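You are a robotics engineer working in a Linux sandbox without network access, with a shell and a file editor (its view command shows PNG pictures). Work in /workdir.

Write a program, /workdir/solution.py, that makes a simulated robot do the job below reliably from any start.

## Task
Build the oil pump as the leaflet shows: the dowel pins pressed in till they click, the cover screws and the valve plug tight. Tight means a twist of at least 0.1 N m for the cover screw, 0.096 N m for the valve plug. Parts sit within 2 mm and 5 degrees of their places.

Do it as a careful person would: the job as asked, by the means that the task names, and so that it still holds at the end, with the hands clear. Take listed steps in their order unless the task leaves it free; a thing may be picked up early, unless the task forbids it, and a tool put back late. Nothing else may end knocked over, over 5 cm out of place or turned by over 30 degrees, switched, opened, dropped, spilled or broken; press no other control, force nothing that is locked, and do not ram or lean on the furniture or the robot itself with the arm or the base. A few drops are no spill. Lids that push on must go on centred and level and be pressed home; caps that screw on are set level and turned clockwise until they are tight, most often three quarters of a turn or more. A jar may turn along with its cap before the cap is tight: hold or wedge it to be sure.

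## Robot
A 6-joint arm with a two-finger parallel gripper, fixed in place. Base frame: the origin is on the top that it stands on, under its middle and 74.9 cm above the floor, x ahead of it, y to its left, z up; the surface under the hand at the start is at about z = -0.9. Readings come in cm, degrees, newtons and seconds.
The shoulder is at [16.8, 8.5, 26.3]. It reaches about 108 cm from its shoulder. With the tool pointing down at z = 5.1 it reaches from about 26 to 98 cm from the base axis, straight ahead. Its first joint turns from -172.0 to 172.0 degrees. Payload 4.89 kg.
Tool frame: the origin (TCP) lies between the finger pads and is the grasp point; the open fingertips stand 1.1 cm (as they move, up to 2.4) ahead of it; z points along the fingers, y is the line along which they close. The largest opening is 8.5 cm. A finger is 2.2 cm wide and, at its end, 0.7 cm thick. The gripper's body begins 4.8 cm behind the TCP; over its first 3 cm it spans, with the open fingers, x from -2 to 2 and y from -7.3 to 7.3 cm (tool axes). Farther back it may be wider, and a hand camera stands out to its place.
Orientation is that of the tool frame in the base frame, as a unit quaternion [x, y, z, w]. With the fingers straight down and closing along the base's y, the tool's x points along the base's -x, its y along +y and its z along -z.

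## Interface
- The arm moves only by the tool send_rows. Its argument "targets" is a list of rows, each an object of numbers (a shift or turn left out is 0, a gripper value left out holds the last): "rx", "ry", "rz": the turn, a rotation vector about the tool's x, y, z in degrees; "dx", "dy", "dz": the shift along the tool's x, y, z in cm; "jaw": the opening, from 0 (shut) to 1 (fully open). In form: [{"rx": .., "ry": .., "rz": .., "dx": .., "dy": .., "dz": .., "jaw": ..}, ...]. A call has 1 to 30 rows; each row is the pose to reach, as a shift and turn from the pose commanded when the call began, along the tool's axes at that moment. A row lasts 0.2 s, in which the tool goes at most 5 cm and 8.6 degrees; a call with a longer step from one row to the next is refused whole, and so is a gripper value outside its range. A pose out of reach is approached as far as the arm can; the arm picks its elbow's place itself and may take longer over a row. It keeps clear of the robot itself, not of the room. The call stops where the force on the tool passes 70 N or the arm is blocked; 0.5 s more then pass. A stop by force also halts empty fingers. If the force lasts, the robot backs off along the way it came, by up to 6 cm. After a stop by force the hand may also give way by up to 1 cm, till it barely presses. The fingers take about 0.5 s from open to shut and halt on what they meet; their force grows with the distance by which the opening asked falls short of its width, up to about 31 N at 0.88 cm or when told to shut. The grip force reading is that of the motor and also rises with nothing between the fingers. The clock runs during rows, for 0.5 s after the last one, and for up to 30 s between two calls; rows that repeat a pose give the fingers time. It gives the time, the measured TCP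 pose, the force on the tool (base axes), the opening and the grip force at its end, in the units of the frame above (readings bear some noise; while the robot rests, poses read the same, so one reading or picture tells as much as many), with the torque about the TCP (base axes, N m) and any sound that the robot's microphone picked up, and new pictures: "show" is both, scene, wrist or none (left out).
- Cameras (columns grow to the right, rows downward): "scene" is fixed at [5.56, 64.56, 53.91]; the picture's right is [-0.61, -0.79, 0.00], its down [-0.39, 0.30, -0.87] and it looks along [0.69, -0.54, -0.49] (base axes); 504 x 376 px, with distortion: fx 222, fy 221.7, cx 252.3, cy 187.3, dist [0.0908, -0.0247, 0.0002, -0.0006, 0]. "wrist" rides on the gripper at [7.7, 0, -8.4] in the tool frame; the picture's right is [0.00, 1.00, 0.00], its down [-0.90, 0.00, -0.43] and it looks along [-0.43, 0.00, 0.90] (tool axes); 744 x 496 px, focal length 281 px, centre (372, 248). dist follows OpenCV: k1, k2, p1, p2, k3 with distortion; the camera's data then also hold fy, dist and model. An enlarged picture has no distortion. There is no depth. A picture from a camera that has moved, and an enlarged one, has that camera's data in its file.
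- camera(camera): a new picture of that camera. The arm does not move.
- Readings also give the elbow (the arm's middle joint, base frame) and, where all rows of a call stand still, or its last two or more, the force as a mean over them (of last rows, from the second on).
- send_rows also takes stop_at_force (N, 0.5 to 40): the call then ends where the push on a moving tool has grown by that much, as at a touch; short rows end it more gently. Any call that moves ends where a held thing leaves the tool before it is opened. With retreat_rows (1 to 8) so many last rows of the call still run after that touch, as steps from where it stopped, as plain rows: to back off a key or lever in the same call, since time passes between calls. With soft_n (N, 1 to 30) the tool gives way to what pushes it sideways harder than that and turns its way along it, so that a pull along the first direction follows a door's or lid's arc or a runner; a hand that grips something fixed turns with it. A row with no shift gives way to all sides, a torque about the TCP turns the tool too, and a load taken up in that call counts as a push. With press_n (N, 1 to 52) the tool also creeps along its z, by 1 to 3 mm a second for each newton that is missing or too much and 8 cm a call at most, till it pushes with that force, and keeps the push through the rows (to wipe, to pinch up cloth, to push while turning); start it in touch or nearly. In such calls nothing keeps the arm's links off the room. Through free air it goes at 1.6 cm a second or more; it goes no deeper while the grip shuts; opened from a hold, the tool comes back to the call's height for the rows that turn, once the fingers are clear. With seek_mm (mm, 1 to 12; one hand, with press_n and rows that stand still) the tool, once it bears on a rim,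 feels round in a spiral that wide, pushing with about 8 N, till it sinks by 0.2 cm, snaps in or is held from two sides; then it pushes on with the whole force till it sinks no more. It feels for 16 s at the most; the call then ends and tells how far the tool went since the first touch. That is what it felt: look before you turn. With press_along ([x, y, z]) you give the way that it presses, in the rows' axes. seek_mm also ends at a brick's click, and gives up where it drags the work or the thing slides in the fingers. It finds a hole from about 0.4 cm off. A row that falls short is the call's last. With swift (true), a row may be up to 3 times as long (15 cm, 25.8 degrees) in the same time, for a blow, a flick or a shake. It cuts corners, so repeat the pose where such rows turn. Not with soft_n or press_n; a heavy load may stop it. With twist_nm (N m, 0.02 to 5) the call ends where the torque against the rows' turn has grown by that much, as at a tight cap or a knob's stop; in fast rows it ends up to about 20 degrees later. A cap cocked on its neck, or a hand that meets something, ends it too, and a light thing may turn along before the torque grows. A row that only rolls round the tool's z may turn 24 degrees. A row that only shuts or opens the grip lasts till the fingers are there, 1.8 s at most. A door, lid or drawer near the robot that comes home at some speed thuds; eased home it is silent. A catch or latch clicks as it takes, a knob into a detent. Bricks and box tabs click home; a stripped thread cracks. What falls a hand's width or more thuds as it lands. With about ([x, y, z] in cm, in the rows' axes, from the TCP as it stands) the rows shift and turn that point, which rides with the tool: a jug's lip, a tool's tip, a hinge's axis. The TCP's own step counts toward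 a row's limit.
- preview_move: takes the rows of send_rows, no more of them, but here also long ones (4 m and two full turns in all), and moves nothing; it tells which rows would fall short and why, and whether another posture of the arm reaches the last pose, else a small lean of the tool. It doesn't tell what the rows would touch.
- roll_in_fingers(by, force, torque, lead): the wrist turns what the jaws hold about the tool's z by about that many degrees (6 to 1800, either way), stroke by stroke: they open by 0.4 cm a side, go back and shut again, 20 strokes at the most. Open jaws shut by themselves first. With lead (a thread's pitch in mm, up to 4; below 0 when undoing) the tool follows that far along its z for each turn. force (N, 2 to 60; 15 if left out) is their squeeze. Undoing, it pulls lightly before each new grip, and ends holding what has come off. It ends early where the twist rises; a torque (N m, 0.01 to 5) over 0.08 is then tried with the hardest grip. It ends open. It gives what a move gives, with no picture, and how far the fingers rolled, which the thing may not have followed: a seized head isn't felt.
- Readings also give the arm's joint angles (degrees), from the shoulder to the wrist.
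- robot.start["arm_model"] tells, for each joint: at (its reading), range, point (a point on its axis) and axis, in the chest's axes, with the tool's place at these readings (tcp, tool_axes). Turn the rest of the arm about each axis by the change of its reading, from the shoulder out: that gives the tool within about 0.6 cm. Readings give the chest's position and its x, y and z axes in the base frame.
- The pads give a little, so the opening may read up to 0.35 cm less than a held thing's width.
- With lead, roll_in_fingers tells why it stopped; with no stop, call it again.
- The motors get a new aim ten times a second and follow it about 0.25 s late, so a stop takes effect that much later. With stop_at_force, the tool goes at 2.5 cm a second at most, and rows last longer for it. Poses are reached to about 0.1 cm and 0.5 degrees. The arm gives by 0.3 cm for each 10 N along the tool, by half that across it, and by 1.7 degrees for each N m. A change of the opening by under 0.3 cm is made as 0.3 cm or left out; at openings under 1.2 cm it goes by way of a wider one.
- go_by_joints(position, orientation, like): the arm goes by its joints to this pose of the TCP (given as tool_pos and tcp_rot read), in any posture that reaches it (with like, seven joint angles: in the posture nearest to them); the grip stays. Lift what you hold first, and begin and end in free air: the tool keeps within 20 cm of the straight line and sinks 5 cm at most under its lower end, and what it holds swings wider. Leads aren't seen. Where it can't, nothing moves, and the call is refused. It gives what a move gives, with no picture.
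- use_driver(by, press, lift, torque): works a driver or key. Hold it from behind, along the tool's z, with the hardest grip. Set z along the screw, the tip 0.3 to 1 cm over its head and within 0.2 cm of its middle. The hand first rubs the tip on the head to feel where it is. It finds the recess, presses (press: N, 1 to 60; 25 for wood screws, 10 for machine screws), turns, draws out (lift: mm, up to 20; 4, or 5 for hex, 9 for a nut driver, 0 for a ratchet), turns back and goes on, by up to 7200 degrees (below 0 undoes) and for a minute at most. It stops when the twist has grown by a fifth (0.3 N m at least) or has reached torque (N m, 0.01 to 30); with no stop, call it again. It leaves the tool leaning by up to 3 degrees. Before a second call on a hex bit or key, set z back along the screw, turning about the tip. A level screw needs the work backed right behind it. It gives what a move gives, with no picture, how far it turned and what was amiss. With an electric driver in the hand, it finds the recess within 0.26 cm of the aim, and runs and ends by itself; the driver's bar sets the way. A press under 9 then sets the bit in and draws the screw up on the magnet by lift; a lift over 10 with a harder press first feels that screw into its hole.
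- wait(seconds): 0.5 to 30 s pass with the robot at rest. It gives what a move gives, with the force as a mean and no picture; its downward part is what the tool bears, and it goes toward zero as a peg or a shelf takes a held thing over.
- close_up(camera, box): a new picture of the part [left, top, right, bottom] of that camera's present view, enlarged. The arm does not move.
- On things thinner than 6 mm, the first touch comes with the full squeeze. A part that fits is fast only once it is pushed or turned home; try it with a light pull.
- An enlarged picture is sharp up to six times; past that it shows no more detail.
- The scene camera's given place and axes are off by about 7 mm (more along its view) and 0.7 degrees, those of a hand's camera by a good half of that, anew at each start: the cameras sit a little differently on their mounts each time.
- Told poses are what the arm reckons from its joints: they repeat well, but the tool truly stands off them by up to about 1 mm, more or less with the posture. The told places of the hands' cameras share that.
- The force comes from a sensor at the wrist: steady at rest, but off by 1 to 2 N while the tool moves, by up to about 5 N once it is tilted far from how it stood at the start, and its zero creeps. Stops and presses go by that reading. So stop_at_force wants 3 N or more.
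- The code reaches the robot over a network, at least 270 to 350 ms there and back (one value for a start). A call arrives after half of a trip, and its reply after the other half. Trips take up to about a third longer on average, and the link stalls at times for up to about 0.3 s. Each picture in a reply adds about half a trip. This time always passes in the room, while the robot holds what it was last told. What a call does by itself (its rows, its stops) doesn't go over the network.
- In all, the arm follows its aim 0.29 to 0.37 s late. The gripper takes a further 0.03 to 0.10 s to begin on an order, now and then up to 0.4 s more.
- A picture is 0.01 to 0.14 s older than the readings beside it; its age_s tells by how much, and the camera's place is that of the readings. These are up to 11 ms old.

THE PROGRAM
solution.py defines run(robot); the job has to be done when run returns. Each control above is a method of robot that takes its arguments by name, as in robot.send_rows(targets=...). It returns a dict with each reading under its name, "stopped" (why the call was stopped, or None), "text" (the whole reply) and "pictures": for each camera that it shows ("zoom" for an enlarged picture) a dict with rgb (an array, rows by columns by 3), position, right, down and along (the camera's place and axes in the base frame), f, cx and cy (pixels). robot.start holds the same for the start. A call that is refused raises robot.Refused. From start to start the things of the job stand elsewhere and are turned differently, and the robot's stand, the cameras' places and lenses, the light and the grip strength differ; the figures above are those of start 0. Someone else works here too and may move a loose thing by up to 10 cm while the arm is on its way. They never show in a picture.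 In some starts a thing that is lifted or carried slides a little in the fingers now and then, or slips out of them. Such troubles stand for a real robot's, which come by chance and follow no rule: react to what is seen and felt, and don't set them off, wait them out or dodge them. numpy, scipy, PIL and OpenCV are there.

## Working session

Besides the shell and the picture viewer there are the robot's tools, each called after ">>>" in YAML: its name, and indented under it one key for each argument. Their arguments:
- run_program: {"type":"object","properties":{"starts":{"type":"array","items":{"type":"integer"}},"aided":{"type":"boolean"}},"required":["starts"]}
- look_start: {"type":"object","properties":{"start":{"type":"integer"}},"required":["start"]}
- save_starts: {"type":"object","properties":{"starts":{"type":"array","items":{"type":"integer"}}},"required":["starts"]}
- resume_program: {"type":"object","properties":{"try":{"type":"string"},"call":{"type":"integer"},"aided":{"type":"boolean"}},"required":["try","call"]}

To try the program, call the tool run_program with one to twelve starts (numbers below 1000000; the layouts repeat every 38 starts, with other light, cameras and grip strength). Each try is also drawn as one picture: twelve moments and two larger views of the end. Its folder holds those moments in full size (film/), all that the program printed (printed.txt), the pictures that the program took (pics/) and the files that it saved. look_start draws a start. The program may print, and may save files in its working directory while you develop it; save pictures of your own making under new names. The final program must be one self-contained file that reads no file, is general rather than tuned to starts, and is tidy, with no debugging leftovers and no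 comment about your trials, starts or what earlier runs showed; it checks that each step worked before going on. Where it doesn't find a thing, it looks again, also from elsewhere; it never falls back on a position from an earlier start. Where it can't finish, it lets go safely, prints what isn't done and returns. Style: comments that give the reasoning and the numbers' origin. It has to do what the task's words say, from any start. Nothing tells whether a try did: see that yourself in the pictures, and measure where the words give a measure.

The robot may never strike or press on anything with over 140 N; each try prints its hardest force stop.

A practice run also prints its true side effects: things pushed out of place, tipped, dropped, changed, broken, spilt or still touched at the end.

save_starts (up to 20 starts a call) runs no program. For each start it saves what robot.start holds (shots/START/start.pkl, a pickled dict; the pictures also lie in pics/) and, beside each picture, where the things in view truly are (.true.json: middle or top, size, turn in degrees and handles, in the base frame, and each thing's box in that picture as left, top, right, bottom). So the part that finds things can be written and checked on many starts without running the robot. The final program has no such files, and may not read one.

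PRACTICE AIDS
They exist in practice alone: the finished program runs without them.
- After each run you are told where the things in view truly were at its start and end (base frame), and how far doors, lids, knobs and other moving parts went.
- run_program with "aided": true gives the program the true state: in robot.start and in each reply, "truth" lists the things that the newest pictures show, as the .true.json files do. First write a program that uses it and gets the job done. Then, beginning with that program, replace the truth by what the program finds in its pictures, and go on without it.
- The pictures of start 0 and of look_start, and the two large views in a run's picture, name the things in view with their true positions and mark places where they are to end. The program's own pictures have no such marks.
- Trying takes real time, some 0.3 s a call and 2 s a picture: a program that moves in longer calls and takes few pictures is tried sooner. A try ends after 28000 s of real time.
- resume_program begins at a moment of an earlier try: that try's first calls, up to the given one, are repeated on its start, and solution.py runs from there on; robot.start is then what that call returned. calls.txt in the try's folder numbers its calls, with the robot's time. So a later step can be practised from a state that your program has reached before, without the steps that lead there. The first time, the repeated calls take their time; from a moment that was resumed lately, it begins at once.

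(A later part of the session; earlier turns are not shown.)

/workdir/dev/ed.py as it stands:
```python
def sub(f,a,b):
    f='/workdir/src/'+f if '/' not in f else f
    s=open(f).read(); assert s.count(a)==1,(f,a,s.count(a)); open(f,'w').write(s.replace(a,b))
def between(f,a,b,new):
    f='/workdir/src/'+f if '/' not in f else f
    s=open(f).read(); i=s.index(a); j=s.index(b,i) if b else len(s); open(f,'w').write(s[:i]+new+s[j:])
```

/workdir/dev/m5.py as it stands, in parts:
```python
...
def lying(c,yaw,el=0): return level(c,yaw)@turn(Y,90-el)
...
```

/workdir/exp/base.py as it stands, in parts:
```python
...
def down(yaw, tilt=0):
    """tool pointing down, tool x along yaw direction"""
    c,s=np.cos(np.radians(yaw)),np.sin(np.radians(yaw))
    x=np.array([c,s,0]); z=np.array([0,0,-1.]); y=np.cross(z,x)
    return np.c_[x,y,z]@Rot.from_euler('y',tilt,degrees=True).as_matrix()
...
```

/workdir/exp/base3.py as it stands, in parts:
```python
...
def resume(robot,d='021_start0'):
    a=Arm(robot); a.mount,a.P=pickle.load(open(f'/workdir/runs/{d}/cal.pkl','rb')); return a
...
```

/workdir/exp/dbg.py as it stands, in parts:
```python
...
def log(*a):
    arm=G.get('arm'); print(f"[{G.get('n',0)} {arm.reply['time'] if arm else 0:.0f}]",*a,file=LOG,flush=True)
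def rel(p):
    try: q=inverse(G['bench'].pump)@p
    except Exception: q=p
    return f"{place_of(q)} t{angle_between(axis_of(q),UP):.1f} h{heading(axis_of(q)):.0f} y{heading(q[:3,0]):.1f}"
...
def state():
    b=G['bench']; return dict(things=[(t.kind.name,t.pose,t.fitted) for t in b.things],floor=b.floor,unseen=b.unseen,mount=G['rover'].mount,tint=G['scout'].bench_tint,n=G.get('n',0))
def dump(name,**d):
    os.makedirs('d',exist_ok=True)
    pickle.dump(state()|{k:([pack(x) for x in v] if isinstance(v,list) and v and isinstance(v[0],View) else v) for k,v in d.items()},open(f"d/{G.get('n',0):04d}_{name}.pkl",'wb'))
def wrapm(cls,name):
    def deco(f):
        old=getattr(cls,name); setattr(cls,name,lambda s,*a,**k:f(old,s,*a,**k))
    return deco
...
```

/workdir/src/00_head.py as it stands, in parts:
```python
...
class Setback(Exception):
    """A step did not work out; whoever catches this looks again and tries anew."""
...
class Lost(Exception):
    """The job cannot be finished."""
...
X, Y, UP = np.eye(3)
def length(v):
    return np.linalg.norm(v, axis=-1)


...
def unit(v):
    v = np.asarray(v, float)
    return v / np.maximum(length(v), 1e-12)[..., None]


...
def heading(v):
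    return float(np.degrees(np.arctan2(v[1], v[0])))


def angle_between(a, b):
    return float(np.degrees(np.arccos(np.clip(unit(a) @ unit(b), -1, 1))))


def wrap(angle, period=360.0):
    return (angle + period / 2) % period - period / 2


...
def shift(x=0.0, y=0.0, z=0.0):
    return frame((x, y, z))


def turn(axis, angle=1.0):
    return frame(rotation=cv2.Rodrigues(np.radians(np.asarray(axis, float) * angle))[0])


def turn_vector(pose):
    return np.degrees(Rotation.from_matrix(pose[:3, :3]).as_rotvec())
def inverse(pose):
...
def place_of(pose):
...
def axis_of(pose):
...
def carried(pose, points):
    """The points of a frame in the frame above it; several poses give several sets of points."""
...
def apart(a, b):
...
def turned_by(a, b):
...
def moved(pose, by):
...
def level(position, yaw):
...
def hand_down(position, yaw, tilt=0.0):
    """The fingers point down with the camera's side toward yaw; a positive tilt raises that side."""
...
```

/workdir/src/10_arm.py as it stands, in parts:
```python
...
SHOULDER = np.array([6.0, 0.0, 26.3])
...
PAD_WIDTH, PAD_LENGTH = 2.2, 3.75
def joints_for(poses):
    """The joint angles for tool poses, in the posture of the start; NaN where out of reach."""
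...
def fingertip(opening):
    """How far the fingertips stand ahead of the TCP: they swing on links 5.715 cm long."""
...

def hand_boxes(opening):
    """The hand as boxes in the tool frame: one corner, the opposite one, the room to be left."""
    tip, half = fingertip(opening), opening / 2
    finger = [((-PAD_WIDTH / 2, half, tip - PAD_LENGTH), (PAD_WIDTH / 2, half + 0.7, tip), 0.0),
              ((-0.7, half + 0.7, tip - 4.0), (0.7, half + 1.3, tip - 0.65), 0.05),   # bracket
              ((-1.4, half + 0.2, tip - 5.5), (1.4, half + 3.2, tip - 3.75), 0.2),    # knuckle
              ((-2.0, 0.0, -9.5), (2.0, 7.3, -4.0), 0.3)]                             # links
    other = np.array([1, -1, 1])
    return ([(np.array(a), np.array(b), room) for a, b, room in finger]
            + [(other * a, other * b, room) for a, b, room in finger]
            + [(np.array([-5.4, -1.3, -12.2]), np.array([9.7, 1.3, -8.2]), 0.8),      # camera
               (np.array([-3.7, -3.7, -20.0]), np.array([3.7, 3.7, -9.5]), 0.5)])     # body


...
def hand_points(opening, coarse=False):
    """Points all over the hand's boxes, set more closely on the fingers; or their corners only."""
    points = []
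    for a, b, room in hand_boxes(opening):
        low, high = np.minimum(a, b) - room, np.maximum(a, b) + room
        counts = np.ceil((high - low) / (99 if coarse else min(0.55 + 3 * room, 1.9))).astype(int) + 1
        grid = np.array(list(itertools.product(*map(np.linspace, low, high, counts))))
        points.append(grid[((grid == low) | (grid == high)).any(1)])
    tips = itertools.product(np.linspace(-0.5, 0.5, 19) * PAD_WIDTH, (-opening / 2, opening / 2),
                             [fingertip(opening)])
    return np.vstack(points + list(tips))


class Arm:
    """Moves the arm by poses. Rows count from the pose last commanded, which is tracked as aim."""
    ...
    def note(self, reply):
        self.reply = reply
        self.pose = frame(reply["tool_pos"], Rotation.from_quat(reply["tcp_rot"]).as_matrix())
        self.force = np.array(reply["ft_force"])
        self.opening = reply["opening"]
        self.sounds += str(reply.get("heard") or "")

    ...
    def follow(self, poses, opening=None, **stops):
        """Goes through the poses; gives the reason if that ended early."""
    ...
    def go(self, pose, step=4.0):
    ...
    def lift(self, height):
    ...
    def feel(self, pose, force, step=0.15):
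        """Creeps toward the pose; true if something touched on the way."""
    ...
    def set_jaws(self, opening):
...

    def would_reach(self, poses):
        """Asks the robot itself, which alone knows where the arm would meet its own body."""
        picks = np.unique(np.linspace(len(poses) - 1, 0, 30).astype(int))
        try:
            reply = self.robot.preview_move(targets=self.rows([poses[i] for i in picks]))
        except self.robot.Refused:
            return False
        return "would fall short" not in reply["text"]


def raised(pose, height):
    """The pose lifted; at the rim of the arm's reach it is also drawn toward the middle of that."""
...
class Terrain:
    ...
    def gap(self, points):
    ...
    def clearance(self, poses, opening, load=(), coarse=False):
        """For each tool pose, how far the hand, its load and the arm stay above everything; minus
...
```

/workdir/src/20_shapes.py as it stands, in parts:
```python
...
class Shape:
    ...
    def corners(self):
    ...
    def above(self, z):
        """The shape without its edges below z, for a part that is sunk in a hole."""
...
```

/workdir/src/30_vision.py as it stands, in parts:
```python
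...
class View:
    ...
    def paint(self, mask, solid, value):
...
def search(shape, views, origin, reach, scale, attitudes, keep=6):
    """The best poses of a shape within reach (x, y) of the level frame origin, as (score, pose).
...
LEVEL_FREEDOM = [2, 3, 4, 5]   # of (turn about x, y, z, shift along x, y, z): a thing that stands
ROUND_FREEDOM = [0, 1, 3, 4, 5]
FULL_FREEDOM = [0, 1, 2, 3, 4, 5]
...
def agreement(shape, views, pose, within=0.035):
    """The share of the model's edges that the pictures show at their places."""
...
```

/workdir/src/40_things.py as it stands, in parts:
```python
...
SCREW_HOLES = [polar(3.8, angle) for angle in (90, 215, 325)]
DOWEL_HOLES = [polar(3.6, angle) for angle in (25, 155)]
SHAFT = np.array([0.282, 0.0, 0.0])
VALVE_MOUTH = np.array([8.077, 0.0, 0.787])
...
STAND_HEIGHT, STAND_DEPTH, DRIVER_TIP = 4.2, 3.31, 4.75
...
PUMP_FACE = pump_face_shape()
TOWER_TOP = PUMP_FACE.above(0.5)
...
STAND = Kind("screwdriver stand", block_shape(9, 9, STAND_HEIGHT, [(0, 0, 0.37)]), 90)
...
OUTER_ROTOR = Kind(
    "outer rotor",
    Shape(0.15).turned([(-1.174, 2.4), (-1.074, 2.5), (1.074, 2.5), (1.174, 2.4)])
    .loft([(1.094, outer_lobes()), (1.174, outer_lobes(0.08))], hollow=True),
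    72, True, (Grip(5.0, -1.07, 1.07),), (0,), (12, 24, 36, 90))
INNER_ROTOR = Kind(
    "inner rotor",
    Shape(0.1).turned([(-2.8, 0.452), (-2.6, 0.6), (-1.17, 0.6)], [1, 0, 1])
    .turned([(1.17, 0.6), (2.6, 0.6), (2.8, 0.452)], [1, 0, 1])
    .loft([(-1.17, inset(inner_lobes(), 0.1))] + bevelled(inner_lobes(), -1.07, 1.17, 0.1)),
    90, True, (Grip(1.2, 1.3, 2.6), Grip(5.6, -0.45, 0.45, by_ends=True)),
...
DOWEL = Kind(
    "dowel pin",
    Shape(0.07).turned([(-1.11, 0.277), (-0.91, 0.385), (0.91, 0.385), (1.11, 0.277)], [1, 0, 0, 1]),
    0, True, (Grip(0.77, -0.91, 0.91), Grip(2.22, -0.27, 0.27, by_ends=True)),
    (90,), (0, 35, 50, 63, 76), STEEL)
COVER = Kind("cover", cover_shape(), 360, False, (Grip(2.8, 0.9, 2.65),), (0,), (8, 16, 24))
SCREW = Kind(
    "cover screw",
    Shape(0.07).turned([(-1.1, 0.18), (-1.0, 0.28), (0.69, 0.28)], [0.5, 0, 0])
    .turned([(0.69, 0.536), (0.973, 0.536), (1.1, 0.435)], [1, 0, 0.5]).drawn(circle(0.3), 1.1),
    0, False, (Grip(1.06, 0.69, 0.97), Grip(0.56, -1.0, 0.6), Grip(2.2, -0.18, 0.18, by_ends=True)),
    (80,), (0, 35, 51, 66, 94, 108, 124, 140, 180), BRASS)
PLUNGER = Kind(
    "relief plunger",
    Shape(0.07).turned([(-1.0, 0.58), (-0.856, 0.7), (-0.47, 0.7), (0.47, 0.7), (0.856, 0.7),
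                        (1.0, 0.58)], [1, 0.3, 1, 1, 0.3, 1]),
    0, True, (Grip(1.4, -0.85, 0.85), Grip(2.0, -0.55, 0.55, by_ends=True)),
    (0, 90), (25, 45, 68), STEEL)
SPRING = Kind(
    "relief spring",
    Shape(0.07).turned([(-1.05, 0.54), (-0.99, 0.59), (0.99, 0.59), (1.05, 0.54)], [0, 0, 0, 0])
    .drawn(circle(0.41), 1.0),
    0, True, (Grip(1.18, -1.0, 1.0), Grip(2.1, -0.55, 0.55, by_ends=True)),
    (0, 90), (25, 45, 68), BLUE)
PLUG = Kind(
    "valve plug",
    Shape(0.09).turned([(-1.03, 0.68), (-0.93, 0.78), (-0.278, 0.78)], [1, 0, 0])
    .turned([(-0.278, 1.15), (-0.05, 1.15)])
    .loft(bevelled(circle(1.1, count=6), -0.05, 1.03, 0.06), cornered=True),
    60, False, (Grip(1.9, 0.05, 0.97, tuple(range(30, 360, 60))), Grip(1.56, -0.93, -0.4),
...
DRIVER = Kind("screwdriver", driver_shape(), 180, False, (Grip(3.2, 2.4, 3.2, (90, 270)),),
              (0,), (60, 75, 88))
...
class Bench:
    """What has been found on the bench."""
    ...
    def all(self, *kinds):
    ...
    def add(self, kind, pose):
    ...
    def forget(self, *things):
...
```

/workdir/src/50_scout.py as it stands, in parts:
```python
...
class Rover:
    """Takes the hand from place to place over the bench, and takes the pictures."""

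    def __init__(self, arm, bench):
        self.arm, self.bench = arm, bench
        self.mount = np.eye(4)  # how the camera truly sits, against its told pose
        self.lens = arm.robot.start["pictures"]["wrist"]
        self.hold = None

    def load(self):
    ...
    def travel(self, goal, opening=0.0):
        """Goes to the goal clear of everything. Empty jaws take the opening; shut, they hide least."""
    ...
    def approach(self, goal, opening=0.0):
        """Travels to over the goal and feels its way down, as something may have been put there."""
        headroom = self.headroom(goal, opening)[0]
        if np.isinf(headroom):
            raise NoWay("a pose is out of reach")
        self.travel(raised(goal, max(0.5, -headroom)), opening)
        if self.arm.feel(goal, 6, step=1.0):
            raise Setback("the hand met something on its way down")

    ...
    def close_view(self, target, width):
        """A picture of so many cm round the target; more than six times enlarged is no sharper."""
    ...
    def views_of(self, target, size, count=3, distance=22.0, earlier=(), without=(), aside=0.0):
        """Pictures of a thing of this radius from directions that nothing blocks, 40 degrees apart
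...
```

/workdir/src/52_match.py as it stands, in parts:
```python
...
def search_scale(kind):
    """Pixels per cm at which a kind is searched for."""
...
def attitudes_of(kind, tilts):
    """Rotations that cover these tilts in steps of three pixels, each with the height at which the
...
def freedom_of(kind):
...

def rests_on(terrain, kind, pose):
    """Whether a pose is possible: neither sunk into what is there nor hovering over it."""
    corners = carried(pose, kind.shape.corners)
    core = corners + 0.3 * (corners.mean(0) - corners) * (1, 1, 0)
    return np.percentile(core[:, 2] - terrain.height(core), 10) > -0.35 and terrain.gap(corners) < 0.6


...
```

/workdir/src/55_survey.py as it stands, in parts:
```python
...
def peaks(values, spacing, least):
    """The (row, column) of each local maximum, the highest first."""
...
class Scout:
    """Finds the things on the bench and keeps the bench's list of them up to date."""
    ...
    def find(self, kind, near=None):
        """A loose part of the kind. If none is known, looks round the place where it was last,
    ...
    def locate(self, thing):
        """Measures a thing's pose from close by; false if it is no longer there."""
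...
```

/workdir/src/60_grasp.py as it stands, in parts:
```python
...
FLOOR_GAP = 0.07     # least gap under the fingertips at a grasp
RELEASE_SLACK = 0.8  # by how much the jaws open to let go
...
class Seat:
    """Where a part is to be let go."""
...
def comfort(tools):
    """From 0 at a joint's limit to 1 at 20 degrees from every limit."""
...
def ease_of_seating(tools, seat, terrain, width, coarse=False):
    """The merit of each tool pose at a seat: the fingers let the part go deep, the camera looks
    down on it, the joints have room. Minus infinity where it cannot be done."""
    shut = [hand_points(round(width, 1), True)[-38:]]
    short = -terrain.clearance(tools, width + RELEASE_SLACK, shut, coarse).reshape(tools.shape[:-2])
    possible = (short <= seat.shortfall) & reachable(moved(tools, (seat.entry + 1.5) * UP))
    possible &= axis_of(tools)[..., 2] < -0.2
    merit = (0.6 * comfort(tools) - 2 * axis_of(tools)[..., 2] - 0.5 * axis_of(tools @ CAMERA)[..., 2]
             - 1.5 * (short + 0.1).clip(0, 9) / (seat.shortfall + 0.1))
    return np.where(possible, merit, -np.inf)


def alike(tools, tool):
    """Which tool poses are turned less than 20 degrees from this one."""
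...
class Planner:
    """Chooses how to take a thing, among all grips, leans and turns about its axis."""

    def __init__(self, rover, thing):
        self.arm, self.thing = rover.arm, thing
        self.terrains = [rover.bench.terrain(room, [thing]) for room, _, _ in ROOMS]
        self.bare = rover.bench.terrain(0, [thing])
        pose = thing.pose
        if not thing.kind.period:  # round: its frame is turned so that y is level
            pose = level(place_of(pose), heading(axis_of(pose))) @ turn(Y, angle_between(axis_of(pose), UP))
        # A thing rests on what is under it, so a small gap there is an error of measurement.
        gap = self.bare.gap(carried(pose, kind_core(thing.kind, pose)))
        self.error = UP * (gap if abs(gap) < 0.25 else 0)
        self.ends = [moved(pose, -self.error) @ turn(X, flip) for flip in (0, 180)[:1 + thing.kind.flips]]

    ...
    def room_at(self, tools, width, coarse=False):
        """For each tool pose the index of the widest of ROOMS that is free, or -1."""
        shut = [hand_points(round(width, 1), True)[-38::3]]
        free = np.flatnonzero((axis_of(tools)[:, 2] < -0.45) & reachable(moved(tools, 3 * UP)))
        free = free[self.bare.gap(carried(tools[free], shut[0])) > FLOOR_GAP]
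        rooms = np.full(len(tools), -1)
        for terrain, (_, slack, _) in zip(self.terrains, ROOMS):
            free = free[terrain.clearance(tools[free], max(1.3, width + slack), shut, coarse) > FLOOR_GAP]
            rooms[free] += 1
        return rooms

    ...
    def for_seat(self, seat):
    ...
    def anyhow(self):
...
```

View /workdir/pics/m.png

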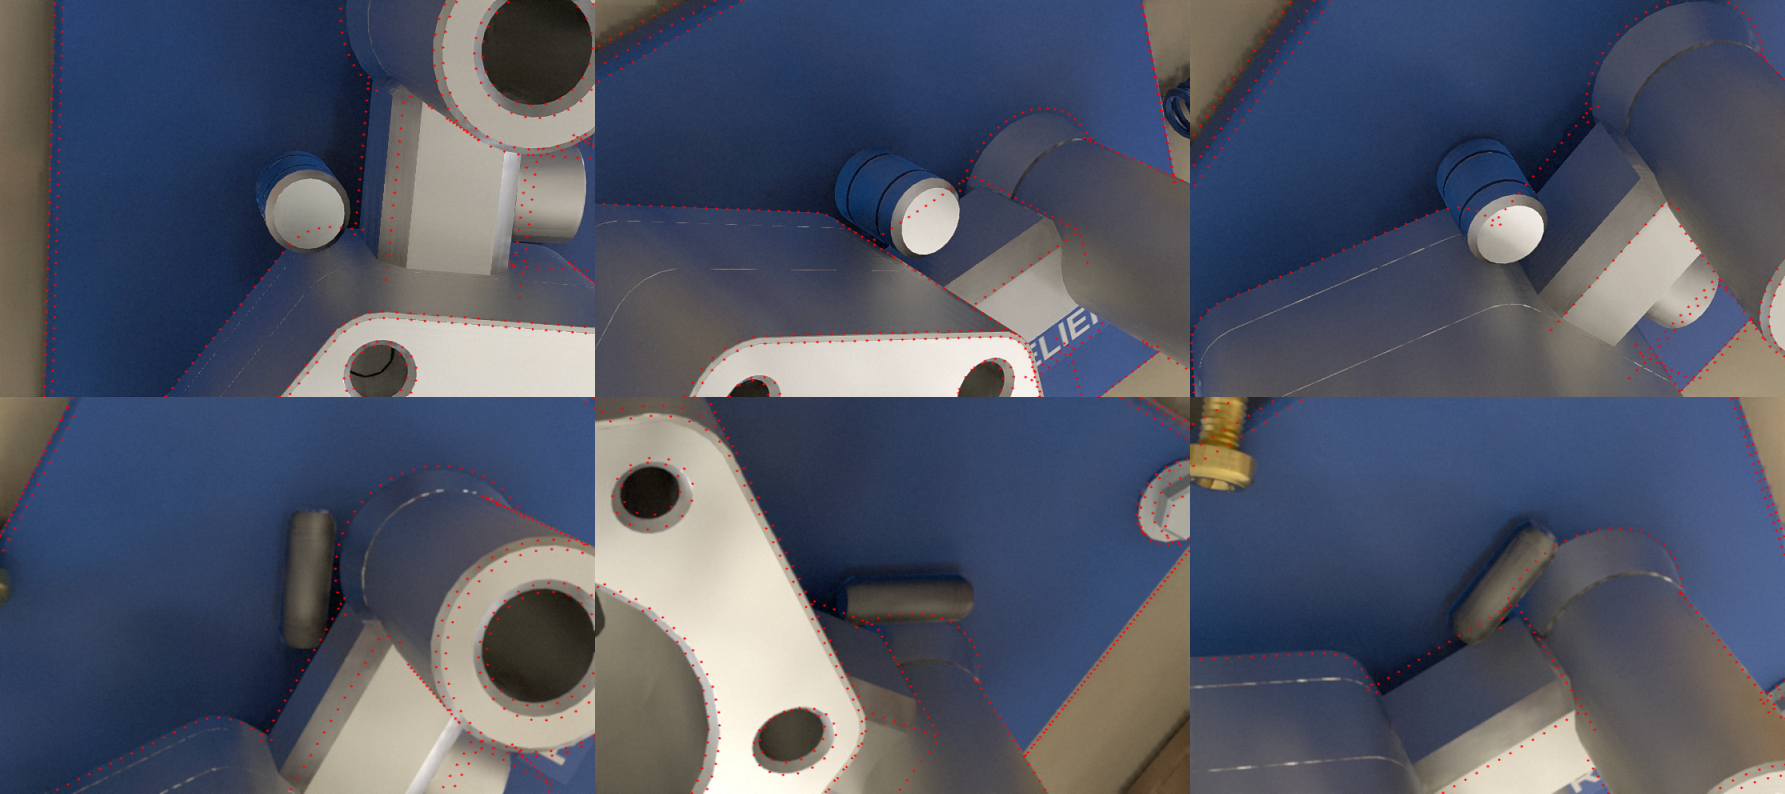

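```bash
cd /workdir && cat > src/70_handle.py <<'E'
# ------------------------------------------------------------------------------------------------
# Taking, carrying and inserting
# ------------------------------------------------------------------------------------------------

ONE_VIEW = 40.0  # stiffness for fits to a single picture, which leaves the depth as it was known


class Handler:
    """Takes things, lays them down where they are easier to take, and puts them into holes."""

    def __init__(self, scout):
        self.scout, self.rover, self.bench, self.arm = scout, scout.rover, scout.bench, scout.rover.arm

    def take(self, kind, seat, near=None):
        """Ends holding a part of the kind in a way that serves at the seat."""
        for _ in range(6):
            thing = self.scout.find(kind, near)
            near = place_of(thing.pose)
            if not self.scout.locate(thing):
                self.bench.forget(thing)
                continue
            planner = Planner(self.rover, thing)
            tool, hold = planner.for_seat(seat)
            if hold:
                return self.grasp(tool, hold)
            tool, hold = planner.anyhow()
            if not hold:
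                raise Setback(f"the fingers find no room at the {kind.name}")
            self.grasp(tool, hold)
            self.lay_down()
        raise Setback(f"the {kind.name} cannot be taken the right way round")

    def grasp(self, tool, hold):
        arm, thing, shape = self.arm, hold.thing, hold.thing.kind.shape
        thing.tried += (tool,)
        pose = tool @ hold.inner
        sunk = carried(pose, shape.corners)[:, 2].max() - carried(tool, fingertips(hold.width))[:, 2].min()
        self.rover.approach(moved(tool, (sunk + 0.7) * UP), hold.opening)

        # A last look tells whether it is still there, and how far off the arm is in this posture.
        view = self.rover.close_view(place_of(pose), 3 * shape.size + 2)
        seen = refine(shape, [view], pose, SHIFT_FREEDOM, stiffness=ONE_VIEW)
        if agreement(shape, [view], seen) < 0.3:
            raise Setback(f"the {thing.kind.name} has moved")
        tool = moved(tool, place_of(seen) - place_of(pose))
        if arm.feel(tool, 5, step=0.3):
            if apart(arm.pose, tool) > 0.25:
                raise Setback(f"the fingers met something beside the {thing.kind.name}")
            arm.go(moved(arm.pose, 0.06 * UP))
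        arm.set_jaws(0)
        if abs(arm.opening - hold.width) > 0.3:
            arm.set_jaws(hold.opening)
            raise Setback(f"the jaws did not close on the {thing.kind.name}")
        hold.inner = moved(hold.inner, place_of(inverse(arm.pose) @ seen - hold.inner) * (1, 0, 1))
        self.rover.hold = hold
        arm.lift(1.5)
        self.check_hold()
        return thing

    def has_hold(self):
        return self.rover.hold and self.arm.opening > 0.3

    def check_hold(self):
        if abs(self.arm.opening - self.rover.hold.width) > 0.3:
            raise Setback(f"the {self.rover.hold.thing.kind.name} has slipped")

    def look_in_hand(self, width=0.0):
        """Measures anew how the thing sits in the fingers, as it may have slid; gives the picture."""
        hold, shape = self.rover.hold, self.rover.hold.thing.kind.shape
        view = self.rover.close_view(place_of(self.arm.pose @ hold.inner), max(width, 3 * shape.size + 2))
        pose = in_fingers(hold.thing.kind, view, self.arm.pose, hold.inner)
        hold.inner = inverse(self.arm.pose) @ pose
        for solid in shape.solids:
            view.paint(view.usable, carried(pose, 1.04 * solid), 0)
        return view

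    def let_go(self):
        """Opens the jaws and lifts them clear of the thing."""
        hold, arm = self.rover.hold, self.arm
        hold.thing.pose, hold.thing.tried = arm.pose @ hold.inner, ()
        self.rover.hold = None
        arm.set_jaws(max(1.3, arm.opening + RELEASE_SLACK))
        arm.lift(3)

    def free_spots(self):
        """Bare places on the bench among the parts and well within reach, the roomiest first."""
        xs, ys = np.meshgrid(np.arange(-40, 41), np.arange(-35, 36))
        points = carried(self.scout.work_area, np.dstack([xs, ys, 0 * xs]))
        room = ndimage.distance_transform_edt(self.rover.terrain(1.0).height(points) < self.bench.floor + 0.1)
        merit = np.minimum(room, 11) - 0.2 * np.abs(length((points - SHOULDER)[..., :2]) - 56)
        return [points[spot] for spot in peaks(merit * (np.abs(xs) < 30) * (np.abs(ys) < 22), 9, 0)]

    def lay_down(self):
        """Puts the held thing on a free place: on end if it can stand, or else lying."""
        with suppress(Setback):
            self.look_in_hand()
        hold, kind = self.rover.hold, self.rover.hold.thing.kind
        attitudes = []
        for tilt in range(-62, 63):
            pose = hand_down((0, 0, 0), 0, tilt) @ hold.inner
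            slant = angle_between(axis_of(pose), UP)
            cost = min(min(abs(slant - rest), abs(180 - slant - rest) if kind.flips else 180) + 8 * (rest > 0)
                       for rest in kind.tilts)
            attitudes.append((cost + 0.05 * abs(tilt), tilt, -carried(pose, kind.shape.corners)[:, 2].min()))
        terrain = self.rover.terrain(1.0)
        for (_, tilt, height), spot in itertools.product(sorted(attitudes), self.free_spots()[:3]):
            tools = np.array([hand_down(spot + height * UP, yaw, tilt) for yaw in range(0, 360, 15)])
            merits = comfort(tools) + np.minimum(terrain.clearance(tools, hold.width + RELEASE_SLACK), 0) * 5
            merits -= np.nan_to_num(np.abs(joints_for(tools) - joints_for(self.arm.aim)).max(1)) / 1000
            for tool in tools[np.argsort(-merits)[:(merits > 0).sum()]]:
                with suppress(NoWay):
                    self.rover.approach(moved(tool, UP))
                    self.arm.feel(moved(tool, -0.3 * UP), 4)
                    return self.let_go()
        raise Setback(f"there is no place to lay the {kind.name} down")

    def line_up(self, seat):
        """Brings the held thing over its seat; gives the tool pose that would seat it."""
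        hold, terrain = self.rover.hold, self.rover.terrain(0)
        poses = np.array([seat.pose @ turn(UP, yaw) for yaw in np.arange(0, 360, hold.thing.kind.period or 12)])
        tools = poses @ inverse(hold.inner)
        merits = ease_of_seating(tools, seat, terrain, hold.width) + 0.3 * alike(tools, self.arm.pose)
        for k in np.argsort(-merits)[:np.isfinite(merits).sum()]:
            with suppress(NoWay):
                self.rover.approach(moved(tools[k], (seat.entry + 0.8) * UP))
                break
        else:
            raise Setback(f"the {hold.thing.kind.name} cannot be seated as it is held")
        self.check_hold()
        view = self.look_in_hand(10)
        shape, mark = seat.mark
        error = place_of(refine(shape, [view], mark, SHIFT_FREEDOM, stiffness=ONE_VIEW)) - place_of(mark)
        return moved(poses[k], error) @ inverse(hold.inner)

    def insert(self, seat, force):
        """Lowers the held thing into its seat and keeps hold of it. Where it lands on the rim, it
        is tried a little aside, first along the line of sight, in which a picture tells least."""
        arm, hold = self.arm, self.rover.hold
        for ahead, aside, yaw in (0, 0, 0), (0.13, 0, 2), (-0.13, 0, -2), (0, 0.13, -4), (0, -0.13, 4), (0.27, 0, 0), (-0.27, 0, 0):
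            tool = self.line_up(seat)
            way = unit(np.cross(tool[:3, 1], UP))
            tool = moved(tool, ahead * way + aside * np.cross(UP, way)) @ hold.inner @ turn(UP, yaw) @ inverse(hold.inner)
            room = self.rover.terrain(0).clearance(tool, hold.width)[0]
            arm.go(moved(tool, (seat.entry + 0.3) * UP), step=0.5)
            touched = arm.feel(moved(tool, -min(room, 0.15) * UP), force, step=0.2)
            self.check_hold()
            if (place_of(arm.pose) - place_of(tool))[2] < seat.shortfall + 0.15 or not touched:
                return
            arm.go(moved(tool, (seat.entry + 0.8) * UP), step=0.5)
        raise Setback(f"the {hold.thing.kind.name} does not go in")

    def recover(self):
        """Frees the hand after a setback. If a thing has fallen, gives the place to look for it."""
        arm, hold = self.arm, self.rover.hold
        for _ in range(3):
            with suppress(Setback):
                arm.lift(3)
                if self.has_hold():
                    self.lay_down()
                break
        if self.has_hold():
            raise Lost(f"the {hold.thing.kind.name} cannot be laid down")
        if self.rover.hold:
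            self.rover.hold = None
            self.bench.forget(hold.thing)
            return np.r_[place_of(arm.pose)[:2], self.bench.floor + 1]
        return None


E
cat > src/80_build.py <<'E'
# ------------------------------------------------------------------------------------------------
# The steps of the leaflet
# ------------------------------------------------------------------------------------------------

# Heights of the parts' middles over the pump's face.
ROTOR_SEAT = -1.25
DOWEL_STARTED, DOWEL_HOME = 0.55, 0.15
SCREW_STARTED, SCREW_HOME = 0.62, 0.02
SPRING_SEAT = -1.08
PLUG_STARTED, PLUG_HOME = 1.52, 1.1
SEAT_TOLERANCE = 0.15  # the task allows 0.2
TIGHT = 0.3            # N m: three times what the task asks, and far from what harms these threads


class Builder:
    def __init__(self, robot):
        self.arm, self.bench = Arm(robot), Bench()
        self.rover = Rover(self.arm, self.bench)
        self.scout = Scout(self.rover)
        self.handler = Handler(self.scout)
        self.fell_near = None

    def steps(self):
        return [("finding the things", self.survey),
                ("the outer rotor", self.fit_outer_rotor),
                ("the inner rotor", self.fit_inner_rotor),
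                *((f"dowel pin {k + 1}", functools.partial(self.fit_dowel, hole))
                  for k, hole in enumerate(DOWEL_HOLES)),
                ("the cover", self.fit_cover),
                *((f"setting cover screw {k + 1}", functools.partial(self.set_screw, hole))
                  for k, hole in enumerate(SCREW_HOLES)),
                ("tightening the cover screws", self.tighten_screws),
                ("the relief plunger", self.fit_plunger),
                ("the relief spring", self.fit_spring),
                ("the valve plug", self.fit_plug)]

    def persist(self, name, step):
        for _ in range(8):
            try:
                return step()
            except Setback as setback:
                print(f"{name}: {setback}")
                self.fell_near = self.handler.recover()
        raise Lost(f"{name} did not work out")

    def survey(self):
        self.bench.__init__()
        self.arm.go(raised(self.arm.aim, max(1, 38 - place_of(self.arm.pose)[2])))
        self.scout.survey()

    def on_pump(self, place, z, yaw=0.0):
        return self.bench.pump @ level((place[0], place[1], z), yaw)

    def bring(self, kind, seat, force):
        near, self.fell_near = self.fell_near, None
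        thing = self.handler.take(kind, seat, near)
        self.handler.insert(seat, force)
        return thing

    def inspect(self, thing, pose, showing):
        """Measures a part that should be at the pose, by its edges above the height showing; gives
        how far it stands proud of that."""
        kind, shape = thing.kind, thing.kind.shape.above(showing)
        thing.pose = pose
        views = self.rover.views_of(carried(pose, (0, 0, shape.corners[:, 2].max())), shape.size, without=[thing])
        merit, found = seated_fit(kind, shape, views, pose)
        if merit < self.scout.LIKELY:
            raise Setback(f"the {kind.name} is not seen in its place")
        thing.pose = found
        return (place_of(found) - place_of(pose))[2]

    def press_on(self, point, force):
        """Pushes straight down on a point with the shut fingertips."""
        tools = np.array([hand_down(point + fingertip(0) * UP, yaw) for yaw in range(0, 360, 15)])
        merits = comfort(tools) + np.minimum(self.rover.terrain(0.3).clearance(tools, 0), 0)
        merits -= np.nan_to_num(np.abs(joints_for(tools) - joints_for(self.arm.aim)).max(1)) / 1000
        self.rover.approach(moved(tools[merits.argmax()], 0.6 * UP))
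        self.arm.feel(moved(self.arm.aim, -3.5 * UP), force, step=0.1)
        self.arm.lift(3)

    def settle(self, thing, pose, showing, where):
        """Checks that a part lies in its seat. One that has hung up gets a light push on where."""
        if self.inspect(thing, pose, showing) > SEAT_TOLERANCE:
            self.press_on(carried(thing.pose, where), 8)
            if self.inspect(thing, pose, showing) > SEAT_TOLERANCE:
                raise Setback(f"the {thing.kind.name} stands proud")
        thing.fitted = True

    def fit_outer_rotor(self):
        """It fills its pocket, so the fingers stay above the face and it slides the last centimetre."""
        home = self.on_pump((0, 0), ROTOR_SEAT)
        rotor = self.bring(OUTER_ROTOR, Seat(home @ shift(z=1.1), 1.35, 0.7, (PUMP_FACE, self.bench.pump)), 6)
        self.handler.let_go()
        self.settle(rotor, home, 1.0, (0, 0, 1.17))

    def fit_inner_rotor(self):
        """Its four lobes mesh with the outer rotor's five, so it turns 5/4 as far as that has."""
        outer, = self.bench.all(OUTER_ROTOR)
        yaw = wrap(heading((inverse(self.bench.pump) @ outer.pose)[:3, 0]), OUTER_ROTOR.period)
        home = self.on_pump(SHAFT, ROTOR_SEAT, 1.25 * yaw)
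        rotor = self.bring(INNER_ROTOR, Seat(home, 4.05, 1.0, (PUMP_FACE, self.bench.pump)), 6)
        self.handler.let_go()
        self.settle(rotor, home, 1.0, (0, 0, 2.8))

    def fit_dowel(self, hole):
        """The pin is stood in its hole, taken anew from straight above, and pushed till it clicks."""
        arm, started = self.arm, self.on_pump(hole, DOWEL_STARTED)
        arm.sounds = ""
        pin = self.bring(DOWEL, Seat(started, 0.56, 0.15, (PUMP_FACE, self.bench.pump)), 4)
        self.handler.let_go()
        self.inspect(pin, started, 0.0)
        if not arm.sounds:
            self.push_by_sides(pin, hole)
        for force in 15, 28, 40:
            if not arm.sounds:
                self.press_on(carried(pin.pose, (0, 0, 1.11)), force)
        if self.inspect(pin, self.on_pump(hole, DOWEL_HOME), 0.0) > SEAT_TOLERANCE + 0.05:
            raise Setback("the dowel pin has not gone home")
        pin.fitted = True

    def push_by_sides(self, pin, hole):
        """The jaws keep the pin upright, but slip on it at about 20 N."""
        arm = self.arm
        tools = np.array([hand_down(carried(self.bench.pump, hole + (0.85 + fingertip(0.77)) * UP), yaw)
                          for yaw in range(0, 360, 15)])
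        merits = comfort(tools) + np.minimum(self.bench.terrain(0.5, [pin]).clearance(tools, 2.0), 0.8)
        merits -= np.nan_to_num(np.abs(joints_for(tools) - joints_for(arm.aim)).max(1)) / 1000
        tool = tools[merits.argmax()]
        self.rover.approach(tool, 2.0)
        arm.set_jaws(0)
        for depth in np.arange(0.15, 1.5, 0.15):
            arm.follow([moved(tool, -depth * UP)] * 2)
            if arm.sounds or (place_of(tool) - place_of(arm.pose))[2] > 0.7:
                break
        arm.follow([arm.pose])
        arm.set_jaws(2.0)
        arm.lift(3)

    def fit_cover(self):
        home = self.on_pump(SHAFT, 0)
        cover = self.bring(COVER, Seat(home, 1.55, 0.05, (PUMP_FACE, self.bench.pump)), 8)
        self.handler.let_go()
        self.settle(cover, home, 0.1, (0, 0, 2.85))

    def set_screw(self, hole):
        cover, = self.bench.all(COVER)
        started = self.on_pump(hole, SCREW_STARTED)
        screw = self.bring(SCREW, Seat(started, 1.11, 0.4, (COVER.shape, cover.pose)), 4)
        self.handler.let_go()
        if self.inspect(screw, started, 0.3) > 0.3:
            raise Setback("the cover screw has not found its thread")
        screw.fitted = True

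    def tighten_screws(self):
        stand, = self.bench.all(STAND)
        cover, = self.bench.all(COVER)
        for screw in self.bench.all(SCREW):
            place = place_of(inverse(self.bench.pump) @ screw.pose)
            hole = min(SCREW_HOLES, key=lambda hole: length(hole - place))
            height = place[2]
            for _ in range(8):
                seat = Seat(self.on_pump(hole, height + 1.1 + DRIVER_TIP + 0.6), 0.0, 0.0,
                            (COVER.shape, cover.pose), in_line=True)
                if not self.rover.hold:
                    self.handler.take(DRIVER, seat)
                self.arm.go(self.handler.line_up(seat), step=0.5)
                self.arm.note(self.arm.robot.use_driver(by=3000, press=10, lift=4, torque=TIGHT))
                reply, self.arm.aim = self.arm.reply, self.arm.pose
                self.arm.lift(1.5)
                height = max(SCREW_HOME, height - 0.1 * reply.get("turned", 0) / 360)
                if reply["stopped"] and "twist" in reply["stopped"]:
                    break
            screw.pose = self.on_pump(hole, SCREW_HOME)
        in_stand = stand.pose @ shift(z=STAND_HEIGHT - STAND_DEPTH + DRIVER_TIP)
        self.handler.insert(Seat(in_stand, STAND_DEPTH, 0.3, (STAND.shape, stand.pose)), 6)
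        self.handler.let_go()
        for screw in self.bench.all(SCREW):
            self.inspect(screw, screw.pose, 0.6)

    def into_tower(self, kind):
        """The fingers reach no deeper than the bore's mouth, from where the part slides down."""
        half = kind.shape.corners[:, 2].max()
        seat = Seat(self.on_pump(VALVE_MOUTH, VALVE_MOUTH[2] + half - 1.2), 1.2, 0.5, (TOWER_TOP, self.bench.pump))
        part = self.bring(kind, seat, 4)
        self.handler.let_go()
        return part

    def fit_plunger(self):
        plunger = self.into_tower(PLUNGER)
        with suppress(Setback):
            self.inspect(plunger, self.on_pump(VALVE_MOUTH, -3.13), 0.8)
        plunger.fitted = True

    def fit_spring(self):
        spring = self.into_tower(SPRING)
        with suppress(Setback):
            self.inspect(spring, self.on_pump(VALVE_MOUTH, SPRING_SEAT), 0.9)
        spring.fitted = True

    def fit_plug(self):
        arm = self.arm
        seat = Seat(self.on_pump(VALVE_MOUTH, PLUG_STARTED), 0.3, 0.1, (TOWER_TOP, self.bench.pump), in_line=True)
        plug = self.bring(PLUG, seat, 4)
        if joints_for(arm.aim)[5] > 10:
            arm.roll(-120, 3.1)
        for _ in range(20):
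            if arm.roll(120, 0, twist_nm=0.08):
                break
            arm.roll(-120, 3.1)
        for _ in range(15):
            arm.roll(2)
            if abs(arm.reply["wrist_torque"][2]) > TIGHT:
                break
        arm.aim = arm.pose
        self.handler.let_go()
        self.inspect(plug, self.on_pump(VALVE_MOUTH, PLUG_HOME), -0.2)
        plug.fitted = True

    def withdraw(self):
        with suppress(Setback, Lost):
            self.handler.recover()
        with suppress(Setback):
            self.arm.go(raised(self.arm.aim, max(1, 25 - place_of(self.arm.pose)[2])))


def run(robot):
    builder = Builder(robot)
    steps = builder.steps()
    try:
        while steps:
            builder.persist(*steps[0])
            steps.pop(0)
        print("The pump is built.")
    except Lost as reason:
        print(f"Stopped, as {reason}. Not done: {', '.join(name for name, _ in steps)}.")
    builder.withdraw()
E
python3 - <<'E'
exec(open('dev/ed.py').read())
f='10_arm.py'
sub(f,'''    tips = itertools.product(np.linspace(-0.5, 0.5, 19) * PAD_WIDTH, (-opening / 2, opening / 2),
                             [fingertip(opening)])
    return np.vstack(points + list(tips))''','''    return np.vstack(points + [fingertips(opening)])''')
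sub(f,'def hand_boxes(','''def fingertips(opening):
    """Points along the front edges of the two pads."""
    return np.array(list(itertools.product(np.linspace(-0.5, 0.5, 19) * PAD_WIDTH,
                                           (-opening / 2, opening / 2), [fingertip(opening)])))


def hand_boxes(''')
sub(f,'''    def would_reach(''','''    def roll(self, angle, opening=None, **stops):
        """Sets the jaws, then turns about the fingers' axis in rows of 20 degrees at most. After a
        stop only the turn is taken from the reading, as the hand gives way under load."""
        start, count = self.aim, int(np.ceil(abs(angle) / 20))
        ended = self.follow([start @ turn(UP, angle * min(k / count, 1)) for k in range(count + 2)],
                            opening, **stops)
        if ended:
            self.aim = start @ turn(UP, turn_vector(inverse(start) @ self.pose)[2])
        return ended

    def would_reach(''')
sub('60_grasp.py','[hand_points(round(width, 1), True)[-38:]]','[fingertips(width)]')
sub('60_grasp.py','[hand_points(round(width, 1), True)[-38::3]]','[fingertips(width)]')
sub('60_grasp.py','''        free = free[self.bare.gap(carried(tools[free], shut[0])) > FLOOR_GAP]''','''        free = free[self.bare.gap(carried(tools[free], shut[0][[0, 1, -2, -1]])) > FLOOR_GAP]''')
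sub('30_vision.py','ROUND_FREEDOM = ','SHIFT_FREEDOM = [3, 4, 5]\nROUND_FREEDOM = ')
sub('50_scout.py','''        self.travel(raised(goal, max(0.5, -headroom)), opening)
''','''        if not (self.hold and apart(self.arm.aim, goal) < 1.5 and turned_by(self.arm.aim, goal) < 8):
            self.travel(raised(goal, max(0.5, -headroom)), opening)
''')
sub('52_match.py','def rests_on(','''def seated_fit(kind, shape, views, pose):
    """The (agreement, pose) of a part that is at the pose or stands up to 2 cm proud of it."""
    spins = [(rotation, np.arange(-0.2, 2.01, 0.1)) for rotation, _ in attitudes_of(kind, (0,))]
    found = [pose] + [pose for _, pose in search(shape, views, pose, 0.4, 2 * search_scale(kind), spins, keep=2)]
    found = [refine(shape, views, pose, freedom_of(kind), stiffness=5) for pose in found]
    return max(((agreement(shape, views, pose), pose) for pose in found), key=lambda fit: fit[0])


def in_fingers(kind, view, tool, inner):
    """The pose of a held thing."""
    return refine(kind.shape, [view], tool @ inner, freedom_of(kind), stiffness=40)


def rests_on(''')
E
cat > exp/dbg2.py <<'E'

def truths(name):
    T=G.get('truth') or []; T=T['things'] if isinstance(T,dict) and 'things' in T else T
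    return [(carried(inverse(G['bench'].pump),t['centre']).round(2),t['tilt']) for t in T if name in t['name']]
def rd(): r=G['arm'].reply; return f"F{r['ft_force']} T{r['wrist_torque']} o{r['opening']} {r.get('heard') or ''}"
@wrapm(Builder,'persist')
def _(old,s,name,step):
    def st():
        log('STEP',name)
        if s.bench.things: dump('step',step=name)
        try: return step()
        except Setback as e: log('SETBACK',e); raise
    return old(s,name,st)
@wrapm(Scout,'locate')
def _(old,s,th):
    p=th.pose; G['rec']=[]; st=state(); r=old(s,th); dump('locate',views=G['views'],kind=th.kind.name,prior=p,pose=th.pose)
    log(' locate',th.kind.name,r,f'{agreement(th.kind.shape,G["views"],th.pose):.2f}',rel(th.pose),f'moved {apart(p,th.pose):.2f}'); return r
@wrapm(Handler,'grasp')
def _(old,s,T,h):
    g=inverse(h.inner); i0=h.inner; G['ref']=[]
    log(f' grasp w{h.width} open{h.opening:.1f} lean{angle_between(axis_of(g),-UP):.0f} tilt{angle_between(axis_of(T),-UP):.0f} cam{T[2,0]:.1f} tipmid',carried(g,(0,0,fingertip(h.width))))
    try: return old(s,T,h)
    finally:
        if G['ref']: sh,V,a,b=G['ref'][0]; log('   hover',place_of(b)-place_of(a),f'{agreement(sh,V,b):.2f}','inner',place_of(h.inner-i0),rd()); dump('hover',views=V,kind=h.thing.kind.name,prior=a,pose=b)
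_refine=refine
def refine(sh,V,p,*a,**k):
    q=_refine(sh,V,p,*a,**k); G['ref']=G.get('ref',[])[-5:]+[(sh,V,p,q)]; return q
@wrapm(Handler,'look_in_hand')
def _(old,s,*a):
    h=s.rover.hold; i0=h.inner; cv=s.rover.close_view
    def spy(*a):
        v=cv(*a); dump('hand',views=[v],kind=h.thing.kind.name,tool=s.arm.pose,inner=i0,width=h.width); G['u']=v.usable.copy(); return v
    s.rover.close_view=spy
    try: v=old(s,*a)
    finally: del s.rover.close_view
    u=v.usable; v.usable=G['u']; log('   in hand',place_of(h.inner-i0),turn_vector(h.inner@inverse(i0)).round(1),f'{agreement(h.thing.kind.shape,[v],s.arm.pose@h.inner):.2f}'); v.usable=u; return v
@wrapm(Handler,'line_up')
def _(old,s,seat):
    T=old(s,seat); sh,V,a,b=G['ref'][-1]; log('   mark',place_of(b)-place_of(a),f'{agreement(sh,V,b):.2f}'); G['goal']=T; return T
@wrapm(Handler,'insert')
def _(old,s,seat,force):
    G['ins']=1
    try: return old(s,seat,force)
    finally: G['ins']=0
@wrapm(Arm,'feel')
def _(old,s,pose,force,step=.15):
    r=old(s,pose,force,step)
    if r or (G.get('ins') and step<1): log('   feel',r,place_of(s.pose)-place_of(G['goal'] if G.get('ins') and step<1 else pose),rd())
    return r
@wrapm(Arm,'note')
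def _(old,s,r):
    old(s,r)
    if 'arm' in G and (r.get('heard') or 'turned' in r): log('   !',r.get('turned'),r['stopped'],rel(s.pose),rd(),[l for l in r['text'].split('\n') if 'amiss' in l])
@wrapm(Arm,'roll')
def _(old,s,a,*b,**k):
    r=old(s,a,*b,**k)
    if a>0: log('   roll',a,(r or '')[:30],rel(s.pose)[:20],rd())
    return r
@wrapm(Handler,'lay_down')
def _(old,s): th=s.rover.hold.thing; old(s); log(' laid',rel(th.pose))
_sf=seated_fit
def seated_fit(kind,shape,views,pose):
    m,p=_sf(kind,shape,views,pose); dump('seat',views=views,kind=kind.name,prior=pose,pose=p,lowest=shape._lowest); log(' seated',kind.name,f'{m:.2f}',rel(p)); return m,p
@wrapm(Builder,'steps')
def _(old,s):
    S=old(s)
    if os.path.exists('/workdir/resume.txt') and s.arm.reply['time']>1:
        d=pickle.load(open(open('/workdir/resume.txt').read().strip(),'rb')); K={k.name:k for k in list(globals().values()) if isinstance(k,Kind)}
        for n,p,f in d['things']: s.bench.add(K[n],p).fitted=f
        s.bench.floor=d['floor']; s.bench.unseen=d['unseen']; s.rover.mount=d['mount']; s.scout.bench_tint=d['tint']; G['n']=d['n']
        S=S[[n for n,_ in S].index(d['step']):]
    return S
@wrapm(Rover,'__init__')
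def _(old,s,arm,bench):
    if 'wrist' not in arm.robot.start.get('pictures',{}): arm.robot.start=dict(arm.robot.start,pictures=arm.robot.r.camera(camera='wrist')['pictures'])
    old(s,arm,bench)
_run=run
def run(robot):
    if 'tool_pos' not in robot.start: robot.start.update(robot.wait(seconds=.5))
    _run(robot); log('END cpu',round(time.process_time()))
E
bash mk.sh dbg dbg2
```

```text
(no output)
```

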